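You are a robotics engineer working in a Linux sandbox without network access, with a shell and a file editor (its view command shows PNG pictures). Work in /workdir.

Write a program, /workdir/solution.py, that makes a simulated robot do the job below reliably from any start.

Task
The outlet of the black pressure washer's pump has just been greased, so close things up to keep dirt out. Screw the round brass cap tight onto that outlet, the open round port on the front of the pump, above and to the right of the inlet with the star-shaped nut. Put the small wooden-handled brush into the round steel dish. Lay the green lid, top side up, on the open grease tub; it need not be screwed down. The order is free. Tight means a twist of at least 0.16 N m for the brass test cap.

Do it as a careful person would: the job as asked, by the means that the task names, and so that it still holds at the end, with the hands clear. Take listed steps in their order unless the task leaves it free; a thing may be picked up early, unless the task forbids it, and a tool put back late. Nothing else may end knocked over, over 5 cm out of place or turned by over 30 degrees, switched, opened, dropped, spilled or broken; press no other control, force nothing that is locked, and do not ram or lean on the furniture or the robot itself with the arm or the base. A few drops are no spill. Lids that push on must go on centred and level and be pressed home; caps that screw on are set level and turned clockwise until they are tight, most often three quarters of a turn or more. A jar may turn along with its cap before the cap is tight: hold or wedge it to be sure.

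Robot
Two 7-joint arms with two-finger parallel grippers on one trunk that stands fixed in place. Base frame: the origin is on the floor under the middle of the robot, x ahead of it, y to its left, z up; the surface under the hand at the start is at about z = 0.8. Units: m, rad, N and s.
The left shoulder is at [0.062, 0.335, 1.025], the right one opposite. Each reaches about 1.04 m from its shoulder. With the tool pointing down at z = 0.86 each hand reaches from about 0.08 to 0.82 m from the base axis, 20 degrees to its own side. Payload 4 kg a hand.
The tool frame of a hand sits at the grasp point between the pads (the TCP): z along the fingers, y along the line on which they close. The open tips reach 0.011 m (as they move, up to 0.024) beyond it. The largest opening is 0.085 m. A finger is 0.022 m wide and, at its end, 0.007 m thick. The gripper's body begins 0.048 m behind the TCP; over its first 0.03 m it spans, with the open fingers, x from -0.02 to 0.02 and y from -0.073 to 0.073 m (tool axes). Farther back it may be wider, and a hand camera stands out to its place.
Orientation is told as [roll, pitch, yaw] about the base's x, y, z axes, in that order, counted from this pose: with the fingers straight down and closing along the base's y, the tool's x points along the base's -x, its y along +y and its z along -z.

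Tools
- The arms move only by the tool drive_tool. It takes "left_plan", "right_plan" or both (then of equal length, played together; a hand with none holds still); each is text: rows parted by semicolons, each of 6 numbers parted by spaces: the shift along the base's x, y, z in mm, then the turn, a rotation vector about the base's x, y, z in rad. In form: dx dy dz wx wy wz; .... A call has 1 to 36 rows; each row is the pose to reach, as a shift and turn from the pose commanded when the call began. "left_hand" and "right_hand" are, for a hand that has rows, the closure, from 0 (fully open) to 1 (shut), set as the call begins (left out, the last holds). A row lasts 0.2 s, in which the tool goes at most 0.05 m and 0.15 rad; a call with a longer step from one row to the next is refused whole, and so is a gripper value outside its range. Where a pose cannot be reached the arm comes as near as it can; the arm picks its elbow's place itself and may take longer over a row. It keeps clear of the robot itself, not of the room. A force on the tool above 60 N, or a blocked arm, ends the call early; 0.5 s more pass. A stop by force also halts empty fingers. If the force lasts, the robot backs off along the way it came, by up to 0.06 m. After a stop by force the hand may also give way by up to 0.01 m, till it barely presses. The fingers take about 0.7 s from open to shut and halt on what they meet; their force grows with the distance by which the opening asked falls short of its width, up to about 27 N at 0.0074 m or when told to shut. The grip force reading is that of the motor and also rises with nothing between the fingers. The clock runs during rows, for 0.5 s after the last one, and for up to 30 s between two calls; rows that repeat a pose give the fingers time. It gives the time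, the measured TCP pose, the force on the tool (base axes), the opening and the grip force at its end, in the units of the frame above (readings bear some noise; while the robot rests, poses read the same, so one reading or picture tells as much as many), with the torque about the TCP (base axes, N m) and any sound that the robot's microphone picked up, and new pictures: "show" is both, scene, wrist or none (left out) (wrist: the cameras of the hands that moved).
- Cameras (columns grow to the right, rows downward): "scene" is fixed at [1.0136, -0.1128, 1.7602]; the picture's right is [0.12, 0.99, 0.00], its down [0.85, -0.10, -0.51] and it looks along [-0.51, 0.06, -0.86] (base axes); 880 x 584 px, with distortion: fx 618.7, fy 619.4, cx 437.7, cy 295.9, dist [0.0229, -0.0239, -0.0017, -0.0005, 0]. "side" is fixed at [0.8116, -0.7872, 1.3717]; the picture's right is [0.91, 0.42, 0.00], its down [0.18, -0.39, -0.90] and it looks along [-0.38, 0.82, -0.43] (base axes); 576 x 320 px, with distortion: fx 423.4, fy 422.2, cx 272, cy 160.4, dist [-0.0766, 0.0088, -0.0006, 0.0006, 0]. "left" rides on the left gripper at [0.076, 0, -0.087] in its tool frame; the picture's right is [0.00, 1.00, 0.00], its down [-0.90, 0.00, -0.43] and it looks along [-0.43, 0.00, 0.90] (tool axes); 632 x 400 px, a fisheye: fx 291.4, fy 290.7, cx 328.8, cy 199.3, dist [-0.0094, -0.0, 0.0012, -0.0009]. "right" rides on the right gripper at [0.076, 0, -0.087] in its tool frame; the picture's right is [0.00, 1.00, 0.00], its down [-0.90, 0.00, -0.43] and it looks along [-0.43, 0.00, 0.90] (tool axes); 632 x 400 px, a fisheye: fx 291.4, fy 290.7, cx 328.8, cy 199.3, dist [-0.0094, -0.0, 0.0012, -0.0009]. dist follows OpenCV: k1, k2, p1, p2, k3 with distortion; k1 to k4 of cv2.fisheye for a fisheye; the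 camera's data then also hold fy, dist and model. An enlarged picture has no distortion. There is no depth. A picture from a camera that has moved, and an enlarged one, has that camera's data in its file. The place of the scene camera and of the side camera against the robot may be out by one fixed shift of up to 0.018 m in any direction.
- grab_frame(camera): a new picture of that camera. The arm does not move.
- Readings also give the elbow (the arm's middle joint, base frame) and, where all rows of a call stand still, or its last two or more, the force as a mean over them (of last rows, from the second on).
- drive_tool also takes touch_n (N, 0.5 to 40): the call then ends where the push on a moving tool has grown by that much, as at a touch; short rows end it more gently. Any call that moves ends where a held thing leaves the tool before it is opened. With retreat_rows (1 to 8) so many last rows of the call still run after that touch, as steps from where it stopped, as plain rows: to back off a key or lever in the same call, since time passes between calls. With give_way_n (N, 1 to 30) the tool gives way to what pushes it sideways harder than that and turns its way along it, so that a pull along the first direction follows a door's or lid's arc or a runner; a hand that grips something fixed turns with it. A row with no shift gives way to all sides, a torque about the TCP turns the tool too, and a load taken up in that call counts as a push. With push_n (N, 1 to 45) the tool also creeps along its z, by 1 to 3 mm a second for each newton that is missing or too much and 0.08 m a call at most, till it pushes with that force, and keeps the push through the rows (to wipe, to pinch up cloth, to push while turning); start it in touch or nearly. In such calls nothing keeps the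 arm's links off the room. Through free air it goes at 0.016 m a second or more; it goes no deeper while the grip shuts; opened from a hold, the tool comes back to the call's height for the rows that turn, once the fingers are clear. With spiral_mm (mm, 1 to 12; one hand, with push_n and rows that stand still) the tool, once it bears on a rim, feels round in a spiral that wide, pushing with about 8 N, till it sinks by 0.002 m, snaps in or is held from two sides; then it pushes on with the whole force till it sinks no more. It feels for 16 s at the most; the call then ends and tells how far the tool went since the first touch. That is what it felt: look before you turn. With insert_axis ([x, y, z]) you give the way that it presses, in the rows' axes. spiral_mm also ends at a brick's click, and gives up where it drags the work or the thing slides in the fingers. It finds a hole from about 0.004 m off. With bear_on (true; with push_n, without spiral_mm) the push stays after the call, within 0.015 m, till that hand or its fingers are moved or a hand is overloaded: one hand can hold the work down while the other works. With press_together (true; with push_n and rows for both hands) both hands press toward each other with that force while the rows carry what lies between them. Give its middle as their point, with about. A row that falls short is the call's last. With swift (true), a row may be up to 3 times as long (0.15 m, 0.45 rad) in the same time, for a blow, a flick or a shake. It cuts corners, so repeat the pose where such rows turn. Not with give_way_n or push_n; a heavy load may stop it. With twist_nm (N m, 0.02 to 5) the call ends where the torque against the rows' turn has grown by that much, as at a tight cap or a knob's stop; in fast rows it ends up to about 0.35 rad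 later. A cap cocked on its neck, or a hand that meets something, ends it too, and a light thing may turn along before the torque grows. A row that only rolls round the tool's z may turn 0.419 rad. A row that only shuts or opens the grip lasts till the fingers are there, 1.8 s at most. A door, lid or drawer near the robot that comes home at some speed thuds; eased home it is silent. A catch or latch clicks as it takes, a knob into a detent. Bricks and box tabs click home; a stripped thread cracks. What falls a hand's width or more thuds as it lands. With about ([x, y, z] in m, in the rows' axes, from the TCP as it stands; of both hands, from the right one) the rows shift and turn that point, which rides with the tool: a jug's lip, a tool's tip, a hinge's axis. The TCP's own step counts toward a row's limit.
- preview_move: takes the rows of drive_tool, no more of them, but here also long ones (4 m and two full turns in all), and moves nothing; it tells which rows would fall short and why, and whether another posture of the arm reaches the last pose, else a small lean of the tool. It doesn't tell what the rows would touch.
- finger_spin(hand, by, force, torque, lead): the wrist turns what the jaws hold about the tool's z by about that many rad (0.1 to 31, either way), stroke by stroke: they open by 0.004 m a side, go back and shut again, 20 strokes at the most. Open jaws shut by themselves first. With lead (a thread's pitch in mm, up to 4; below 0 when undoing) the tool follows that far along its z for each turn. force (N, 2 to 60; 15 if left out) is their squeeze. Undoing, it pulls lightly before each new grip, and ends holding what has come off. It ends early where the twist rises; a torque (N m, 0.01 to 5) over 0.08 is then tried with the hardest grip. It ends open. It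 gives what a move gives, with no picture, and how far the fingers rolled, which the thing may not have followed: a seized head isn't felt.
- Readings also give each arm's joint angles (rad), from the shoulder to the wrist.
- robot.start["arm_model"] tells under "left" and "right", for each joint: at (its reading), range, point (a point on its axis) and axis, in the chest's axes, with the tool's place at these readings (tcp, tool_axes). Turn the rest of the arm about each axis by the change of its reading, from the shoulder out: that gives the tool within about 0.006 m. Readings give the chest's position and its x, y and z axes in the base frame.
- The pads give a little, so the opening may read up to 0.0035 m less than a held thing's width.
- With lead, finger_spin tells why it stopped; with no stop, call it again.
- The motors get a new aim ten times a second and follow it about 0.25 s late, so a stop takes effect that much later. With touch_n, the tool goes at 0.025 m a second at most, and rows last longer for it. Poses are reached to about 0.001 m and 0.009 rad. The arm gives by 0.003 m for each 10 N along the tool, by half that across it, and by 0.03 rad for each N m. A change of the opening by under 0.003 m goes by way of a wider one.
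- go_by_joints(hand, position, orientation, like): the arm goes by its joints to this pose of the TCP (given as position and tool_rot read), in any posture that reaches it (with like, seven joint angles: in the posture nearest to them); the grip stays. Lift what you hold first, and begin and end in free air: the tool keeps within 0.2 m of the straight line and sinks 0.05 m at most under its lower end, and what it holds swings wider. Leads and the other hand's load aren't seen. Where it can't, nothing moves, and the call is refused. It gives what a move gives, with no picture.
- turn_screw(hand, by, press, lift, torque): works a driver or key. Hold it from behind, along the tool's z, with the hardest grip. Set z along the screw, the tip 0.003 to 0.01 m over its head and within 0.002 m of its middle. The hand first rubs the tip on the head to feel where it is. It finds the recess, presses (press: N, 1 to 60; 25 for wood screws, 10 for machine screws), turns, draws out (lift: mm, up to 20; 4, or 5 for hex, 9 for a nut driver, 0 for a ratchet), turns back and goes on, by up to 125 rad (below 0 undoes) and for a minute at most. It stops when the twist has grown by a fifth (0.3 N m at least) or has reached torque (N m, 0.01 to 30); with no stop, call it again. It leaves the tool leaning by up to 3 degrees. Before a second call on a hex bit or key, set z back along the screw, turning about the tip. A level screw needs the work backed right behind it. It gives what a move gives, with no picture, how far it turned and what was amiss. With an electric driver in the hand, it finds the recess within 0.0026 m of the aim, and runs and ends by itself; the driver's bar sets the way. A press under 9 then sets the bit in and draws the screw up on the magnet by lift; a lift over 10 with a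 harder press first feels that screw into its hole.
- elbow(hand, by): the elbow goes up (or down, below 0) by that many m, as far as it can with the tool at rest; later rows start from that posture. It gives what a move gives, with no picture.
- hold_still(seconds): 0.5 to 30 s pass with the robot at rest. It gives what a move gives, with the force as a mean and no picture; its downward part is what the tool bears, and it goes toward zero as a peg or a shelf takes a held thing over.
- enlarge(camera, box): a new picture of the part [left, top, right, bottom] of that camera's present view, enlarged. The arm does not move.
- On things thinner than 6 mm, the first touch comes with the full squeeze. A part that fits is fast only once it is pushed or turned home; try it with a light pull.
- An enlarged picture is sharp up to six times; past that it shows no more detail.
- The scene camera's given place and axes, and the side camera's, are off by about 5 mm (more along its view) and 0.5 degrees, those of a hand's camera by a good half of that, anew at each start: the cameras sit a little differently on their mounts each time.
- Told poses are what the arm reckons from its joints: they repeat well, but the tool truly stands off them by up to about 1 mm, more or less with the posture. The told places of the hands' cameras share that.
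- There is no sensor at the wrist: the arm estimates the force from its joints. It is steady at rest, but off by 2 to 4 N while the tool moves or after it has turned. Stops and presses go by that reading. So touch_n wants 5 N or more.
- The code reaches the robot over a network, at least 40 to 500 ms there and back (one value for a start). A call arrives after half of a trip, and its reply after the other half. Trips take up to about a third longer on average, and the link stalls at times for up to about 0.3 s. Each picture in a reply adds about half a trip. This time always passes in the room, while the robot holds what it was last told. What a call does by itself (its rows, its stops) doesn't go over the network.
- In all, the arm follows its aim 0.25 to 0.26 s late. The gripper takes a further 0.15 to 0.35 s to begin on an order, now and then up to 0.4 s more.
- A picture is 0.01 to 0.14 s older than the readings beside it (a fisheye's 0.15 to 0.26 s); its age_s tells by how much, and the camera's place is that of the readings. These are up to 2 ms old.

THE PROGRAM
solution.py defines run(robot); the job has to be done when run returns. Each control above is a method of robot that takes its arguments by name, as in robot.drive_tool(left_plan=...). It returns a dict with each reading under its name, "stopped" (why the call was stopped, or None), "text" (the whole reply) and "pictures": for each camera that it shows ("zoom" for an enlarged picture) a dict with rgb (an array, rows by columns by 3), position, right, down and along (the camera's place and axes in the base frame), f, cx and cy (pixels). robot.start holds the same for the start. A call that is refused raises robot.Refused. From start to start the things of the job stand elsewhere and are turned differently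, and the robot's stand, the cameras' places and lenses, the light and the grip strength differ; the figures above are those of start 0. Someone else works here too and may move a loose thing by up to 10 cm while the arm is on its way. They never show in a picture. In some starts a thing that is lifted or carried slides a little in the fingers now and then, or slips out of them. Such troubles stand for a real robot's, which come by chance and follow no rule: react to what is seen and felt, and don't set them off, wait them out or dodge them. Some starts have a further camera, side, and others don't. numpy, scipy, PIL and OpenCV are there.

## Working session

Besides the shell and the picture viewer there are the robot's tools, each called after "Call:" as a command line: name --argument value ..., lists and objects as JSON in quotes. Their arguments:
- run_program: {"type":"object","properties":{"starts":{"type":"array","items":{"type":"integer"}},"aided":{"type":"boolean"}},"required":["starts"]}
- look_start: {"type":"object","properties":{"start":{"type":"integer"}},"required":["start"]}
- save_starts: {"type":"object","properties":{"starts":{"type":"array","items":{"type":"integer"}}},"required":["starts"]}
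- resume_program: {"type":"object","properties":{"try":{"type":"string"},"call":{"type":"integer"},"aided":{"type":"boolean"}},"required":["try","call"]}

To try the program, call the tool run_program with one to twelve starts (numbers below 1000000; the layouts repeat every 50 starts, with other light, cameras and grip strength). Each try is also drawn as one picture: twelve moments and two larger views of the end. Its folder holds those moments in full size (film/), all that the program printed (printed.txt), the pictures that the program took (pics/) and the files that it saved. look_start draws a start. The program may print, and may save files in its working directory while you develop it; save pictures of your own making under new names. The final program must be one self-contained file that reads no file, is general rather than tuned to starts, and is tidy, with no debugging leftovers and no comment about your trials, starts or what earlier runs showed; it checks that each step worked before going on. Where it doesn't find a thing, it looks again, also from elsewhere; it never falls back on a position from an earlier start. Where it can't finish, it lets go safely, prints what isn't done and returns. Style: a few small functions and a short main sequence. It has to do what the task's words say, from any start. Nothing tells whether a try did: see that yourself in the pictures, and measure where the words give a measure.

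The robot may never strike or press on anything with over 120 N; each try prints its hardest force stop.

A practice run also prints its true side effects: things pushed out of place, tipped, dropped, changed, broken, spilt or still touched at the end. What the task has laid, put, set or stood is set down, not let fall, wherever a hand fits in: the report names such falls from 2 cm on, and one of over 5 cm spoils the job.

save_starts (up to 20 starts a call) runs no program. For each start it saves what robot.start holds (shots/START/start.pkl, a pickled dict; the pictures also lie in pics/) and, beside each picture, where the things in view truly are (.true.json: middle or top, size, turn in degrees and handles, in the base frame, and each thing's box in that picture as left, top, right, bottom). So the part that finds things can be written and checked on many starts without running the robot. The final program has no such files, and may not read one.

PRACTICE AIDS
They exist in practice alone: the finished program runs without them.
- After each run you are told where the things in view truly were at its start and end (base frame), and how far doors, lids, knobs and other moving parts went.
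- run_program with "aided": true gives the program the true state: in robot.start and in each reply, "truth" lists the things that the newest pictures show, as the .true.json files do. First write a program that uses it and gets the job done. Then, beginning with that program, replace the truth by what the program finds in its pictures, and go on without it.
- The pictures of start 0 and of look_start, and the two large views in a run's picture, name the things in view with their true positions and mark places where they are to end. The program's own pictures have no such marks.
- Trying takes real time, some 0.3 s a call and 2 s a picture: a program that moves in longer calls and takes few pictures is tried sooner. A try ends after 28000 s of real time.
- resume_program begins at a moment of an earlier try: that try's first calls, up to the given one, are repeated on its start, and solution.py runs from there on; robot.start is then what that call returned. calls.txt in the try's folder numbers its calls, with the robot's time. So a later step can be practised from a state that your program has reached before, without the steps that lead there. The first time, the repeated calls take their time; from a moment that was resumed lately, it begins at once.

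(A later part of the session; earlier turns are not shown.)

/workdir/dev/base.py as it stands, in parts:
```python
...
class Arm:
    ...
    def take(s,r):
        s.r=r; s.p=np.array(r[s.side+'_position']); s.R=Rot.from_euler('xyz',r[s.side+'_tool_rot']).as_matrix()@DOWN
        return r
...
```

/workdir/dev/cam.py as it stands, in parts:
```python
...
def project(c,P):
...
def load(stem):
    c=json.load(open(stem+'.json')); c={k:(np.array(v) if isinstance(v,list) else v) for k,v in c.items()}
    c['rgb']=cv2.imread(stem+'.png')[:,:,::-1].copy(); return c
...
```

View /workdir/view/a.png

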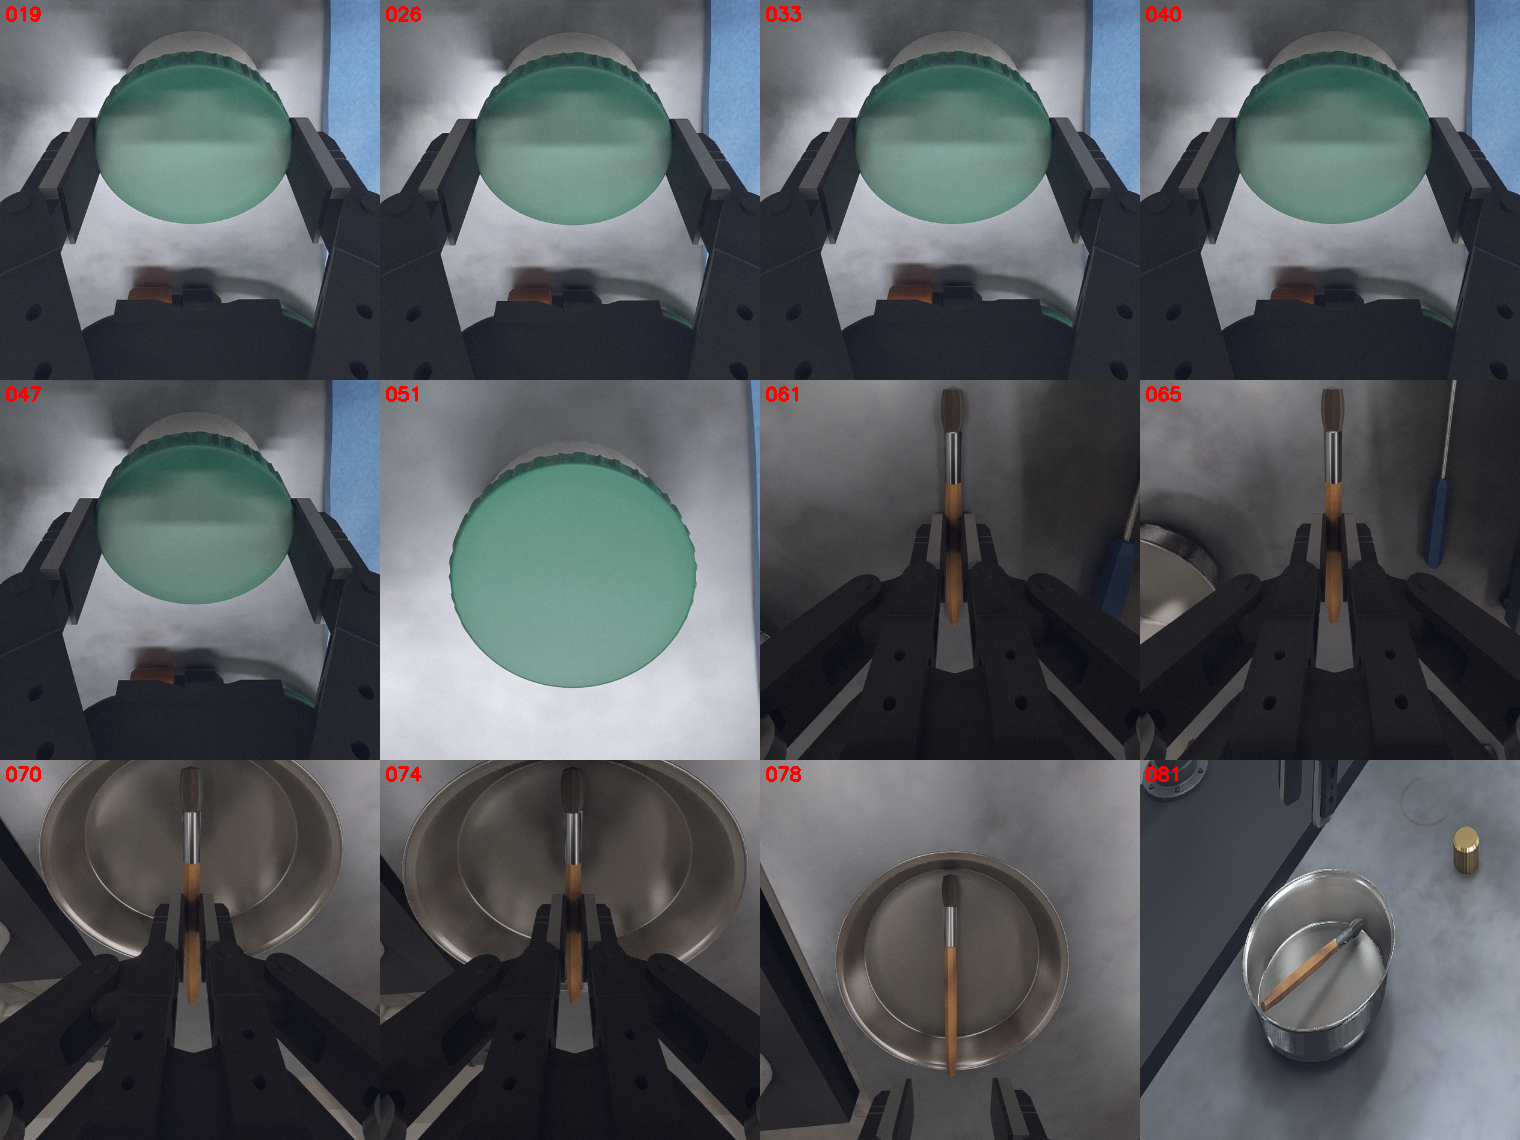

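```bash
cd /workdir; cat > dev/data.py <<'E'
import pickle,json,glob,numpy as np
def start(i):
    s=pickle.load(open(f'/workdir/shots/{i}/start.pkl','rb')); T={}
    for f in glob.glob(f'/workdir/shots/{i}/pics/*.true.json'):
        for t in json.load(open(f))['things']: T[t['name']]=t
    g=lambda n:np.array(T[n].get('centre',T[n].get('top'))) if n in T else None
    W=g('pressure washer')
    P=dict(lid=g('lid of the grease tub'),tub=g('tub of silicone grease'),dish=g('parts dish'),brush=g('small grease brush'),cap=g('brass test cap'),washer=W,nipple=g('hose nipple for the inlet'))
    if P['cap'] is None: P['cap']=W+[-.354,.105,-.12]
    return s,P,T
E
python3 - <<'E'
import sys; sys.path.insert(0,'dev')
from data import *; from cam import *
for i in range(40):
    s,P,T=start(i)
    sh=np.array([.062,.335]); d=lambda n,k:np.linalg.norm(P[n][:2]-sh*[1,k])
    if i>=20: print(i,list(s['pictures'])[3:],{k:(None if v is None else v[:2].round(2).tolist()) for k,v in P.items() if k!='nipple'},T['pressure washer']['yaw'],T['small grease brush']['yaw'],P['lid'][2],'L %.2f %.2f R %.2f %.2f'%(d('lid',1),d('tub',1),d('dish',-1),d('brush',-1)))
def top(c,z=0.81):
    x,y=np.meshgrid(np.arange(0.85,0.2,-0.002),np.arange(0.6,-0.65,-0.002),indexing='ij')
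    m=project(c,np.stack([x,y,0*x+z],-1)).astype(np.float32)
    return cv2.remap(c['rgb'],m[...,0],m[...,1],cv2.INTER_LINEAR)
rows=[]
for i in (0,2,5,8,18):
    s,P,T=start(i); rows.append(np.hstack([top(s['pictures'][k]) for k in('left','right','scene')]))
cv2.imwrite('view/a.png',np.vstack(rows)[:,:,::-1])
E
```

```text
20 ['side'] {'lid': [0.42, 0.27], 'tub': [0.3, 0.12], 'dish': [0.3, -0.23], 'brush': [0.54, -0.24], 'cap': [0.42, -0.12], 'washer': [0.77, -0.22]} -90.0 82.0 0.805 L 0.36 0.32 R 0.26 0.48
21 ['side'] {'lid': [0.46, 0.31], 'tub': [0.35, -0.04], 'dish': [0.51, -0.37], 'brush': [0.59, -0.18], 'cap': [0.47, -0.07], 'washer': [0.82, -0.18]} -90.0 82.0 0.805 L 0.40 0.48 R 0.45 0.55
22 ['side'] {'lid': [0.42, 0.11], 'tub': [0.51, -0.0], 'dish': [0.38, -0.51], 'brush': [0.54, -0.24], 'cap': [0.42, -0.12], 'washer': [0.77, -0.22]} -90.0 82.0 0.805 L 0.42 0.56 R 0.37 0.48
23 ['side'] {'lid': [0.49, 0.37], 'tub': [0.34, 0.28], 'dish': [0.39, -0.17], 'brush': [0.59, -0.14], 'cap': [0.47, -0.02], 'washer': [0.82, -0.12]} -90.0 82.0 0.805 L 0.43 0.28 R 0.36 0.56
24 ['side'] {'lid': [0.4, 0.15], 'tub': [0.49, -0.03], 'dish': [0.49, -0.51], 'brush': [0.64, -0.24], 'cap': [0.52, -0.12], 'washer': [0.87, -0.22]} -90.0 82.0 0.805 L 0.39 0.57 R 0.47 0.58
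25 ['side'] {'lid': [0.39, 0.44], 'tub': [0.38, 0.05], 'dish': [0.41, -0.3], 'brush': [0.59, -0.14], 'cap': [0.47, -0.02], 'washer': [0.82, -0.12]} -90.0 82.0 0.805 L 0.35 0.43 R 0.35 0.56
26 ['side'] {'lid': [0.39, 0.17], 'tub': [0.53, 0.08], 'dish': [0.4, -0.26], 'brush': [0.59, -0.18], 'cap': [0.47, -0.07], 'washer': [0.82, -0.17]} -90.0 82.0 0.805 L 0.37 0.54 R 0.35 0.55
27 ['side'] {'lid': [0.45, 0.37], 'tub': [0.49, 0.15], 'dish': [0.42, -0.29], 'brush': [0.59, -0.14], 'cap': [0.47, -0.02], 'washer': [0.82, -0.12]} -90.0 82.0 0.805 L 0.39 0.47 R 0.36 0.56
28 ['side'] {'lid': [0.38, 0.22], 'tub': [0.47, 0.05], 'dish': [0.55, -0.46], 'brush': [0.64, -0.18], 'cap': [0.52, -0.07], 'washer': [0.87, -0.18]} -90.0 82.0 0.805 L 0.34 0.49 R 0.50 0.59
29 ['side'] {'lid': [0.42, 0.05], 'tub': [0.58, 0.08], 'dish': [0.46, -0.31], 'brush': [0.59, -0.18], 'cap': [0.47, -0.07], 'washer': [0.82, -0.18]} -90.0 82.0 0.805 L 0.46 0.58 R 0.40 0.55
30 ['side'] {'lid': [0.35, 0.4], 'tub': [0.43, 0.14], 'dish': [0.51, -0.36], 'brush': [0.59, -0.18], 'cap': [0.47, -0.07], 'washer': [0.82, -0.18]} -90.0 82.0 0.805 L 0.30 0.41 R 0.45 0.55
31 ['side'] {'lid': [0.44, 0.4], 'tub': [0.57, 0.21], 'dish': [0.48, -0.2], 'brush': [0.64, -0.18], 'cap': [0.52, -0.07], 'washer': [0.87, -0.18]} -90.0 82.0 0.805 L 0.39 0.52 R 0.44 0.59
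32 ['side'] {'lid': [0.66, 0.02], 'tub': [0.47, -0.0], 'dish': [0.57, -0.4], 'brush': [0.64, -0.24], 'cap': [0.52, -0.12], 'washer': [0.87, -0.22]} -90.0 82.0 0.805 L 0.68 0.53 R 0.52 0.58
33 ['side'] {'lid': [0.45, 0.13], 'tub': [0.68, 0.1], 'dish': [0.4, -0.39], 'brush': [0.59, -0.14], 'cap': [0.47, -0.02], 'washer': [0.82, -0.12]} -90.0 82.0 0.805 L 0.44 0.66 R 0.35 0.56
34 ['side'] {'lid': [0.41, 0.01], 'tub': [0.28, -0.07], 'dish': [0.3, -0.44], 'brush': [0.54, -0.18], 'cap': [0.42, -0.07], 'washer': [0.77, -0.18]} -90.0 82.0 0.805 L 0.48 0.46 R 0.26 0.50
35 ['side'] {'lid': [0.3, 0.37], 'tub': [0.32, 0.09], 'dish': [0.42, -0.19], 'brush': [0.54, -0.18], 'cap': [0.42, -0.07], 'washer': [0.77, -0.18]} -90.0 82.0 0.805 L 0.24 0.36 R 0.39 0.50
36 ['side'] {'lid': [0.48, 0.31], 'tub': [0.44, 0.06], 'dish': [0.42, -0.46], 'brush': [0.64, -0.18], 'cap': [0.52, -0.07], 'washer': [0.87, -0.18]} -90.0 82.0 0.805 L 0.41 0.47 R 0.38 0.59
37 ['side'] {'lid': [0.39, 0.34], 'tub': [0.68, 0.06], 'dish': [0.45, -0.46], 'brush': [0.59, -0.24], 'cap': [0.47, -0.12], 'washer': [0.82, -0.22]} -90.0 82.0 0.805 L 0.33 0.68 R 0.41 0.53
38 ['side'] {'lid': [0.34, 0.19], 'tub': [0.35, -0.02], 'dish': [0.36, -0.28], 'brush': [0.59, -0.14], 'cap': [0.47, -0.02], 'washer': [0.82, -0.12]} -90.0 82.0 0.805 L 0.31 0.46 R 0.31 0.56
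39 ['side'] {'lid': [0.46, 0.38], 'tub': [0.53, -0.04], 'dish': [0.48, -0.48], 'brush': [0.59, -0.24], 'cap': [0.47, -0.12], 'washer': [0.82, -0.22]} -90.0 82.0 0.805 L 0.40 0.60 R 0.44 0.53
```

View /workdir/view/a.png

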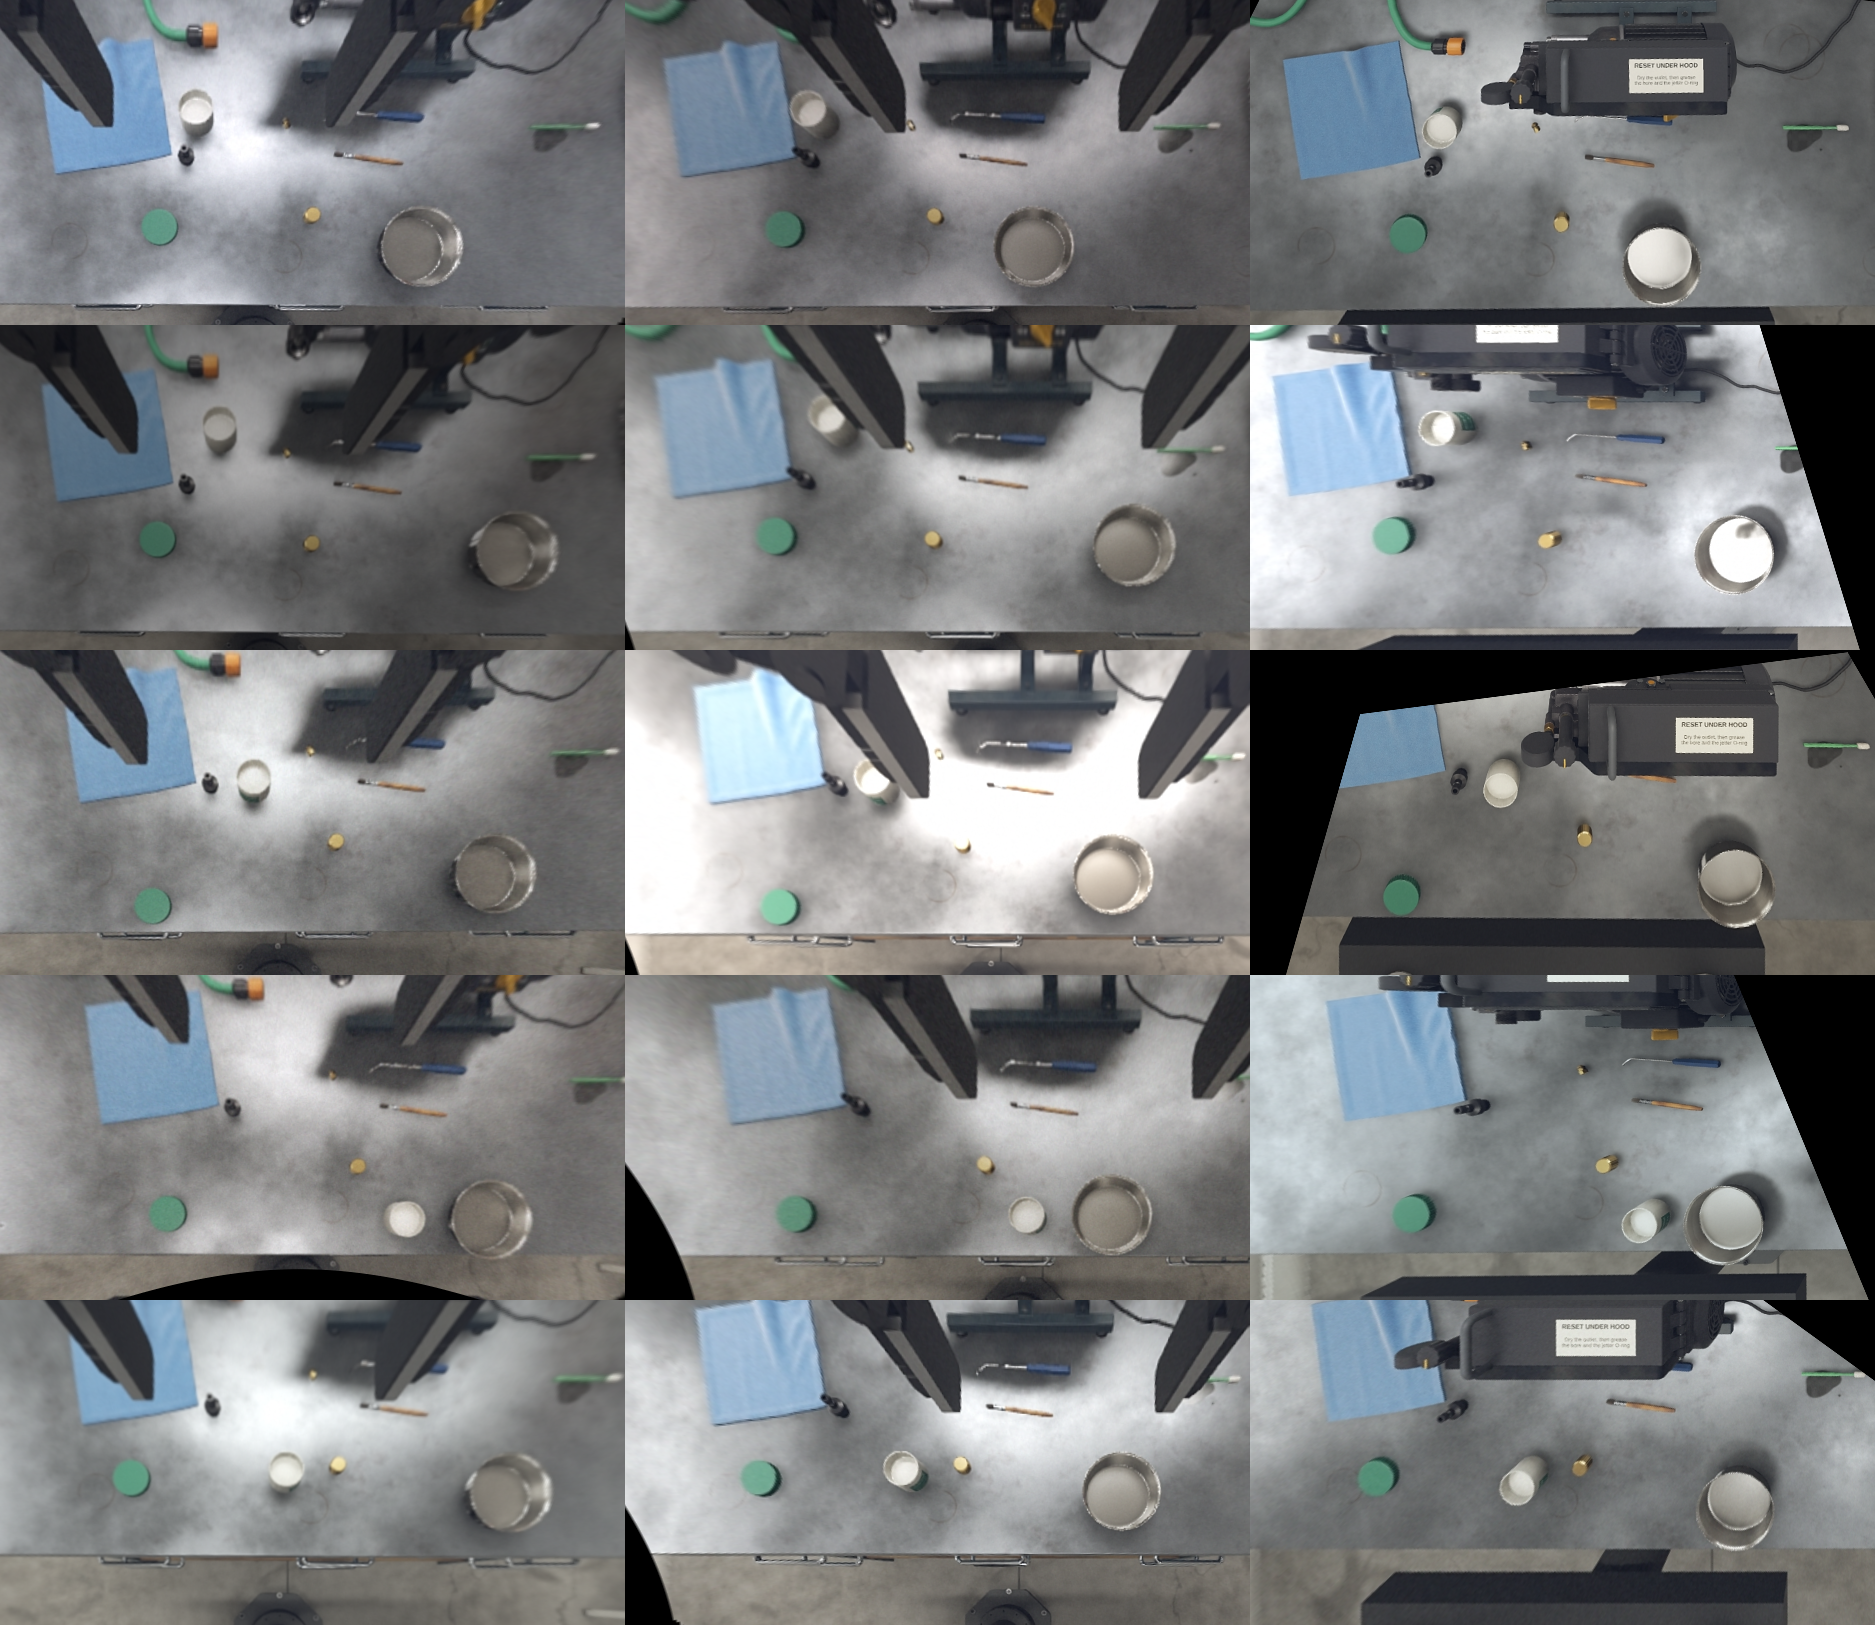

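```bash
cd /workdir; cat > dev/v1.py <<'E'
import cv2, numpy as np
from scipy import ndimage, optimize
from collections import namedtuple
X,Y,Z=np.eye(3)
BENCH=0.80
def project(pic, points):
    x, y, z = np.moveaxis((points - pic["position"]) @ np.array([pic["right"], pic["down"], pic["along"]]).T, -1, 0)
    k = pic.get("dist", np.zeros(5))
    if pic.get("model") == "fisheye":
        r = np.hypot(x, y) + 1e-9
        t = np.arctan2(r, z)
        scale = t * np.polyval([*k[::-1], 1], t * t) / r
        u, v = x * scale, y * scale
    else:
        u, v = x / np.maximum(z, 1e-3), y / np.maximum(z, 1e-3)
        r2 = u * u + v * v
        scale = np.polyval([k[1], k[0], 1], np.minimum(r2, 1))
        u, v = u * scale, v * scale
    return np.stack([pic["f"] * u + pic["cx"], pic.get("fy", pic["f"]) * v + pic["cy"]], -1)
def grid(centre,half,step,u=X,v=Y):
    a,b=np.meshgrid(*[np.arange(-round(h/step),round(h/step)+1)*step for h in np.broadcast_to(half,2)])
    return centre+a[...,None]*u+b[...,None]*v
def sample(pic,points):
    px=project(pic,points).astype(np.float32)
    im=cv2.remap(pic['rgb'].astype(np.float32),px[...,0],px[...,1],cv2.INTER_LINEAR,borderMode=cv2.BORDER_REPLICATE)
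    h,w=pic['rgb'].shape[:2]
    return im,(px>=0).all(-1)&(px[...,0]<w)&(px[...,1]<h)
def edges(im):
    im=cv2.GaussianBlur(np.sqrt(im+10),(0,0),1.0)
    gy,gx=np.gradient(im,axis=(0,1))
    f=((gx+1j*gy)**2).sum(-1); p=(gx*gx+gy*gy).sum(-1)
    return f/(p+8*np.median(p)+0.003)
def ring_map(e,r):
    n=int(r+4); y,x=np.mgrid[-n:n+1,-n:n+1]
    w=np.exp(-0.5*((np.hypot(x,y)-r)/1.0)**2); k=w*np.exp(2j*np.arctan2(y,x))/w.sum()
    return cv2.filter2D(e.real,-1,k.real)+cv2.filter2D(e.imag,-1,k.imag)
def disc_mean(m,r):
    n=int(r+1); y,x=np.mgrid[-n:n+1,-n:n+1]; k=(np.hypot(x,y)<=r).astype(np.float32)
    return cv2.filter2D(m.astype(np.float32),-1,k/k.sum())
def tints(pic,im):
    rgb=pic['rgb'][::4,::4].reshape(-1,3).astype(np.float32)
    grey=rgb[(rgb.min(1)>40)&(rgb.max(1)<250)&(rgb.max(1)<1.3*rgb.min(1))]
    wb=np.median(grey/grey.mean(1,keepdims=True),0) if len(grey)>50 else 1
    r,g,b=np.moveaxis(cv2.GaussianBlur(im,(0,0),0.8)/wb,-1,0)
    return np.minimum(g-r,2.5*(g-b))/(g+20),(r-b)/(r+b+20),g/(r+1)
def score(pic,name,pts,step):
    z,r=dict(lid=(.011,.035),tub=(.04,.0325),dish=(.042,.074),cap=(.019,.0145))[name]
    im,ok=sample(pic,pts+z*Z); ring=ring_map(edges(im),r/step).clip(0); green,warm,gr=tints(pic,im)
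    if name=='lid': s=ring*disc_mean(green>0.06,0.9*r/step)
    if name=='cap': s=ring*np.clip(disc_mean((warm>0.12)&(gr>0.7),1.3*r/step)*4,0,1)
    if name=='tub':
        s=ring*disc_mean((green<0.06)&(abs(warm)<0.15),0.9*r/step)
        L=im.mean(-1); s=s*np.clip(disc_mean(L,0.9*r/step)/np.median(L[ok]) ,0,1.3)/1.3
    if name=='dish':
        im2,_=sample(pic,pts+0.014*Z); s=(ring+ring_map(edges(im2),0.064/step).clip(0))/2
    return s*ok,ok
E
cat > dev/t1.py <<'E'
import sys,time; sys.path.insert(0,'dev')
from v1 import *; from data import *
step=0.002
pts=grid(np.array([0.5,0,BENCH]),(0.3,0.65),step)
for name in ('lid','tub','dish','cap'):
    out=[]; t=time.time()
    for i in range(40):
        s,P,T=start(i); tot=0; n=0.5; per=[]
        near=np.linalg.norm(pts[...,:2]-P[name][:2],axis=-1)<0.03
        for k,pic in s['pictures'].items():
            m,ok=score(pic,name,pts,step); per.append((m[near].max(),m[~near].max()))
            tot=tot+ndimage.maximum_filter(m,13)*(1); n=n+ok
        tot=tot/n
        j=np.unravel_index(ndimage.gaussian_filter(tot,2).argmax(),tot.shape)
        far=np.linalg.norm(pts[...,:2]-P[name][:2],axis=-1)>0.06
        out.append((tot[near].max()/tot[far].max(),i,tot[near].max(),tot[far].max(),np.linalg.norm(pts[j][:2]-P[name][:2]),per))
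    out.sort()
    print(name,(time.time()-t)/40,'maxerr',max(o[4] for o in out))
    for o in out[:5]: print('  %.2f start %d true %.2f false %.2f err %.3f'%o[:5],np.round(o[5],2).tolist())
E
python3 dev/t1.py
```

```text
lid 0.39034135937690734 maxerr 0.016031219541881407
  3.49 start 27 true 0.55 false 0.16 err 0.006 [[0.5099999904632568, 0.7400000095367432], [0.699999988079071, 0.18000000715255737], [0.699999988079071, 0.07000000029802322], [0.8100000023841858, 0.20999999344348907]]
  4.24 start 9 true 0.60 false 0.14 err 0.001 [[0.7300000190734863, 0.17000000178813934], [0.6800000071525574, 0.17000000178813934], [0.7599999904632568, 0.09000000357627869], [0.5099999904632568, 0.6600000262260437]]
  4.87 start 20 true 0.62 false 0.13 err 0.004 [[0.8299999833106995, 0.09000000357627869], [0.7099999785423279, 0.14000000059604645], [0.7599999904632568, 0.1899999976158142], [0.5, 0.2800000011920929]]
  5.16 start 21 true 0.59 false 0.11 err 0.006 [[0.8199999928474426, 0.12999999523162842], [0.6800000071525574, 0.17000000178813934], [0.7200000286102295, 0.07999999821186066], [0.4099999964237213, 0.5099999904632568]]
  5.17 start 16 true 0.58 false 0.11 err 0.006 [[0.8399999737739563, 0.3499999940395355], [0.6700000166893005, 0.15000000596046448], [0.7400000095367432, 0.07999999821186066], [0.4099999964237213, 0.47999998927116394]]
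tub 0.4634379506111145 maxerr 0.013601470508735407
  1.96 start 37 true 0.45 false 0.23 err 0.002 [[0.7099999785423279, 0.33000001311302185], [0.07000000029802322, 0.3700000047683716], [0.7200000286102295, 0.44999998807907104], [0.5099999904632568, 0.7099999785423279]]
  1.97 start 3 true 0.57 false 0.29 err 0.009 [[0.7200000286102295, 0.25], [0.6600000262260437, 0.3499999940395355], [0.7599999904632568, 0.36000001430511475], [0.7200000286102295, 0.5400000214576721]]
  2.03 start 28 true 0.55 false 0.27 err 0.003 [[0.8100000023841858, 0.4000000059604645], [0.7200000286102295, 0.36000001430511475], [0.75, 0.30000001192092896], [0.41999998688697815, 0.4699999988079071]]
  2.05 start 35 true 0.60 false 0.29 err 0.005 [[0.6899999976158142, 0.5099999904632568], [0.75, 0.41999998688697815], [0.7900000214576721, 0.38999998569488525], [0.7300000190734863, 0.4399999976158142]]
  2.05 start 27 true 0.56 false 0.27 err 0.007 [[0.5400000214576721, 0.6299999952316284], [0.8100000023841858, 0.3700000047683716], [0.7300000190734863, 0.27000001072883606], [0.6600000262260437, 0.5899999737739563]]
dish 0.6246116518974304 maxerr 0.015132745950421569
  2.16 start 34 true 0.45 false 0.21 err 0.010 [[0.5899999737739563, 0.4399999976158142], [0.49000000953674316, 0.36000001430511475], [0.47999998927116394, 0.3400000035762787], [0.5299999713897705, 0.25999999046325684]]
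  2.27 start 36 true 0.45 false 0.20 err 0.004 [[0.49000000953674316, 0.28999999165534973], [0.5799999833106995, 0.28999999165534973], [0.49000000953674316, 0.2199999988079071], [0.47999998927116394, 0.28999999165534973]]
  2.29 start 5 true 0.44 false 0.19 err 0.001 [[0.6399999856948853, 0.47999998927116394], [0.7099999785423279, 0.36000001430511475], [0.47999998927116394, 0.3199999928474426], [0.1599999964237213, 0.33000001311302185]]
  2.43 start 19 true 0.43 false 0.18 err 0.007 [[0.33000001311302185, 0.47999998927116394], [0.6800000071525574, 0.36000001430511475], [0.5099999904632568, 0.33000001311302185], [0.5199999809265137, 0.33000001311302185]]
  2.50 start 4 true 0.43 false 0.17 err 0.005 [[0.5199999809265137, 0.3199999928474426], [0.6800000071525574, 0.3100000023841858], [0.46000000834465027, 0.3100000023841858], [0.28999999165534973, 0.2199999988079071]]
cap 0.4212525963783264 maxerr 0.014422205101855962
  1.28 start 6 true 0.64 false 0.50 err 0.004 [[0.7099999785423279, 0.3100000023841858], [0.7900000214576721, 0.6600000262260437], [0.7400000095367432, 0.699999988079071], [0.6200000047683716, 0.5899999737739563]]
  1.35 start 1 true 0.58 false 0.43 err 0.006 [[0.6299999952316284, 0.6899999976158142], [0.6499999761581421, 0.20999999344348907], [0.7400000095367432, 0.6000000238418579], [0.6100000143051147, 0.699999988079071]]
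  1.67 start 22 true 0.65 false 0.39 err 0.003 [[0.7599999904632568, 0.28999999165534973], [0.7900000214576721, 0.20000000298023224], [0.7300000190734863, 0.6600000262260437], [0.6499999761581421, 0.699999988079071]]
  1.81 start 3 true 0.54 false 0.30 err 0.009 [[0.7099999785423279, 0.3400000035762787], [0.6800000071525574, 0.15000000596046448], [0.7300000190734863, 0.3700000047683716], [0.6600000262260437, 0.5]]
  2.18 start 10 true 0.56 false 0.26 err 0.010 [[0.7699999809265137, 0.5], [0.41999998688697815, 0.10000000149011612], [0.7099999785423279, 0.25999999046325684], [0.6100000143051147, 0.550000011920929]]
```

```bash
cd /workdir; ls; ls dev runs; cat dev/base.py dev/cam.py dev/v1.py dev/t1.py dev/data.py
```

```text
dev
pics
runs
shots
solution.py
start0
view
dev:
ba1.py
base.py
cam.py
capang.py
data.py
e1.py
e2.py
e3.py
e4.py
e5.py
e6.py
e7.py
sheet.py
t1.py
v1.py
zs.py

runs:
003_start0
004_start0
005_start0
006_start0
007_start0
008_start0
009_start0
010_start0
import numpy as np, cv2, pickle
from scipy.spatial.transform import Rotation as Rot
DOWN = np.diag([-1.0, 1.0, -1.0])
def rv(v): return Rot.from_rotvec(v).as_matrix()
def rz(a): return rv([0,0,a])
def ry(a): return rv([0,a,0])
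def rx(a): return rv([a,0,0])
class Arm:
    def __init__(s, robot, side):
        s.robot=robot; s.side=side; s.take(robot.start)
    def take(s,r):
        s.r=r; s.p=np.array(r[s.side+'_position']); s.R=Rot.from_euler('xyz',r[s.side+'_tool_rot']).as_matrix()@DOWN
        return r
    def rows(s,p,R,step=0.04,turn=0.13,n=1):
        d=np.array(p)-s.p; w=Rot.from_matrix(R@s.R.T).as_rotvec()
        n=int(max(n,np.ceil(np.linalg.norm(d)/step),np.ceil(np.linalg.norm(w)/turn)))
        return '; '.join(' '.join(f'{v:.4f}' for v in (*(d*1000*k/n),*(w*k/n))) for k in range(1,n+1))
    def go(s,p=None,R=None,hand=None,step=0.04,turn=0.13,n=1,**kw):
        p=s.p if p is None else p; R=s.R if R is None else R
        kw[s.side+'_plan']=s.rows(p,R,step,turn,n)
        if hand is not None: kw[s.side+'_hand']=hand
        r=s.take(s.robot.drive_tool(**kw))
        s.log('go',r,np.round(np.array(p)-s.p,4),np.round(Rot.from_matrix(R@s.R.T).as_rotvec(),3))
        return r
    def log(s,what,r,*a):
        k=s.side
        print(what,k,'t',r['time_s'],'p',r[k+'_position'],'rot',r[k+'_tool_rot'],'F',r[k+'_wrist_force'],'M',r[k+'_moment'],'w',r[k+'_gripper_width'],'g',r[k+'_grip_force'],'q',r[k+'_joint angles'],'el',r[k+'_elbow'],'stop',r['stopped'],*a)
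def truth(r):
    t=r['truth']
    return t
def tr(r,name):
    for t in r.get('truth',[]):
        if t['name']==name: return t
import numpy as np, cv2, json
def axes(c): return np.array([c['right'],c['down'],c['along']],float)
def project(c,P):
    q=(np.asarray(P,float)-c['position'])@axes(c).T
    x,y,z=q[...,0],q[...,1],q[...,2]
    d=c.get('dist'); m=c.get('model')
    if m=='fisheye':
        r=np.hypot(x,y)+1e-12; t=np.arctan2(r,z); t2=t*t
        s=t*(1+t2*(d[0]+t2*(d[1]+t2*(d[2]+t2*d[3]))))/r
        u,v=x*s,y*s
    else:
        u,v=x/z,y/z
        if d is not None:
            r2=u*u+v*v; k=1+r2*(d[0]+r2*(d[1]+r2*d[4]))
            u,v=u*k+2*d[2]*u*v+d[3]*(r2+2*u*u), v*k+d[2]*(r2+2*v*v)+2*d[3]*u*v
    return np.stack([c['f']*u+c['cx'],c.get('fy',c['f'])*v+c['cy']],-1)
def ray(c,uv):
    uv=np.asarray(uv,float).reshape(-1,1,2)
    K=np.array([[c['f'],0,c['cx']],[0,c.get('fy',c['f']),c['cy']],[0,0,1]])
    if c.get('model')=='fisheye': n=cv2.fisheye.undistortPoints(uv,K,np.array(c['dist'],float))
    else: n=cv2.undistortPoints(uv,K,np.array(c.get('dist',np.zeros(5)),float))
    d=np.c_[n.reshape(-1,2),np.ones(len(n))]@axes(c)
    return d/np.linalg.norm(d,axis=1,keepdims=True)
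def tri(obs):
    A=np.zeros((3,3)); b=np.zeros(3)
    for c,uv in obs:
        d=ray(c,uv)[0]; M=np.eye(3)-np.outer(d,d); A+=M; b+=M@c['position']
    return np.linalg.solve(A,b)
def load(stem):
    c=json.load(open(stem+'.json')); c={k:(np.array(v) if isinstance(v,list) else v) for k,v in c.items()}
    c['rgb']=cv2.imread(stem+'.png')[:,:,::-1].copy(); return c
def rectify(c,P,U,V,half,res):
    g=np.arange(-half,half+res/2,res); a,b=np.meshgrid(g,g)
    m=project(c,np.asarray(P)+a[...,None]*np.asarray(U)+b[...,None]*np.asarray(V)).astype(np.float32)
    return cv2.remap(c['rgb'],m[...,0],m[...,1],cv2.INTER_LINEAR)
import cv2, numpy as np
from scipy import ndimage, optimize
from collections import namedtuple
X,Y,Z=np.eye(3)
BENCH=0.80
def project(pic, points):
    x, y, z = np.moveaxis((points - pic["position"]) @ np.array([pic["right"], pic["down"], pic["along"]]).T, -1, 0)
    k = pic.get("dist", np.zeros(5))
    if pic.get("model") == "fisheye":
        r = np.hypot(x, y) + 1e-9
        t = np.arctan2(r, z)
        scale = t * np.polyval([*k[::-1], 1], t * t) / r
        u, v = x * scale, y * scale
    else:
        u, v = x / np.maximum(z, 1e-3), y / np.maximum(z, 1e-3)
        r2 = u * u + v * v
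        scale = np.polyval([k[1], k[0], 1], np.minimum(r2, 1))
        u, v = u * scale, v * scale
    return np.stack([pic["f"] * u + pic["cx"], pic.get("fy", pic["f"]) * v + pic["cy"]], -1)
def grid(centre,half,step,u=X,v=Y):
    a,b=np.meshgrid(*[np.arange(-round(h/step),round(h/step)+1)*step for h in np.broadcast_to(half,2)])
    return centre+a[...,None]*u+b[...,None]*v
def sample(pic,points):
    px=project(pic,points).astype(np.float32)
    im=cv2.remap(pic['rgb'].astype(np.float32),px[...,0],px[...,1],cv2.INTER_LINEAR,borderMode=cv2.BORDER_REPLICATE)
    h,w=pic['rgb'].shape[:2]
    return im,(px>=0).all(-1)&(px[...,0]<w)&(px[...,1]<h)
def edges(im):
    im=cv2.GaussianBlur(np.sqrt(im+10),(0,0),1.0)
    gy,gx=np.gradient(im,axis=(0,1))
    f=((gx+1j*gy)**2).sum(-1); p=(gx*gx+gy*gy).sum(-1)
    return f/(p+8*np.median(p)+0.003)
def ring_map(e,r):
    n=int(r+4); y,x=np.mgrid[-n:n+1,-n:n+1]
    w=np.exp(-0.5*((np.hypot(x,y)-r)/1.0)**2); k=w*np.exp(2j*np.arctan2(y,x))/w.sum()
    return cv2.filter2D(e.real,-1,k.real)+cv2.filter2D(e.imag,-1,k.imag)
def disc_mean(m,r):
    n=int(r+1); y,x=np.mgrid[-n:n+1,-n:n+1]; k=(np.hypot(x,y)<=r).astype(np.float32)
    return cv2.filter2D(m.astype(np.float32),-1,k/k.sum())
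def tints(pic,im):
    rgb=pic['rgb'][::4,::4].reshape(-1,3).astype(np.float32)
    grey=rgb[(rgb.min(1)>40)&(rgb.max(1)<250)&(rgb.max(1)<1.3*rgb.min(1))]
    wb=np.median(grey/grey.mean(1,keepdims=True),0) if len(grey)>50 else 1
    r,g,b=np.moveaxis(cv2.GaussianBlur(im,(0,0),0.8)/wb,-1,0)
    return np.minimum(g-r,2.5*(g-b))/(g+20),(r-b)/(r+b+20),g/(r+1)
def score(pic,name,pts,step):
    z,r=dict(lid=(.011,.035),tub=(.04,.0325),dish=(.042,.074),cap=(.019,.0145))[name]
    im,ok=sample(pic,pts+z*Z); ring=ring_map(edges(im),r/step).clip(0); green,warm,gr=tints(pic,im)
    if name=='lid': s=ring*disc_mean(green>0.06,0.9*r/step)
    if name=='cap': s=ring*np.clip(disc_mean((warm>0.12)&(gr>0.7),1.3*r/step)*4,0,1)
    if name=='tub':
        s=ring*disc_mean((green<0.06)&(abs(warm)<0.15),0.9*r/step)
        L=im.mean(-1); s=s*np.clip(disc_mean(L,0.9*r/step)/np.median(L[ok]) ,0,1.3)/1.3
    if name=='dish':
        im2,_=sample(pic,pts+0.014*Z); s=(ring+ring_map(edges(im2),0.064/step).clip(0))/2
    return s*ok,ok
import sys,time; sys.path.insert(0,'dev')
from v1 import *; from data import *
step=0.002
pts=grid(np.array([0.5,0,BENCH]),(0.3,0.65),step)
for name in ('lid','tub','dish','cap'):
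    out=[]; t=time.time()
    for i in range(40):
        s,P,T=start(i); tot=0; n=0.5; per=[]
        near=np.linalg.norm(pts[...,:2]-P[name][:2],axis=-1)<0.03
        for k,pic in s['pictures'].items():
            m,ok=score(pic,name,pts,step); per.append((m[near].max(),m[~near].max()))
            tot=tot+ndimage.maximum_filter(m,13)*(1); n=n+ok
        tot=tot/n
        j=np.unravel_index(ndimage.gaussian_filter(tot,2).argmax(),tot.shape)
        far=np.linalg.norm(pts[...,:2]-P[name][:2],axis=-1)>0.06
        out.append((tot[near].max()/tot[far].max(),i,tot[near].max(),tot[far].max(),np.linalg.norm(pts[j][:2]-P[name][:2]),per))
    out.sort()
    print(name,(time.time()-t)/40,'maxerr',max(o[4] for o in out))
    for o in out[:5]: print('  %.2f start %d true %.2f false %.2f err %.3f'%o[:5],np.round(o[5],2).tolist())
import pickle,json,glob,numpy as np
def start(i):
    s=pickle.load(open(f'/workdir/shots/{i}/start.pkl','rb')); T={}
    for f in glob.glob(f'/workdir/shots/{i}/pics/*.true.json'):
        for t in json.load(open(f))['things']: T[t['name']]=t
    g=lambda n:np.array(T[n].get('centre',T[n].get('top'))) if n in T else None
    W=g('pressure washer')
    P=dict(lid=g('lid of the grease tub'),tub=g('tub of silicone grease'),dish=g('parts dish'),brush=g('small grease brush'),cap=g('brass test cap'),washer=W,nipple=g('hose nipple for the inlet'))
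    if P['cap'] is None: P['cap']=W+[-.354,.105,-.12]
    return s,P,T
```

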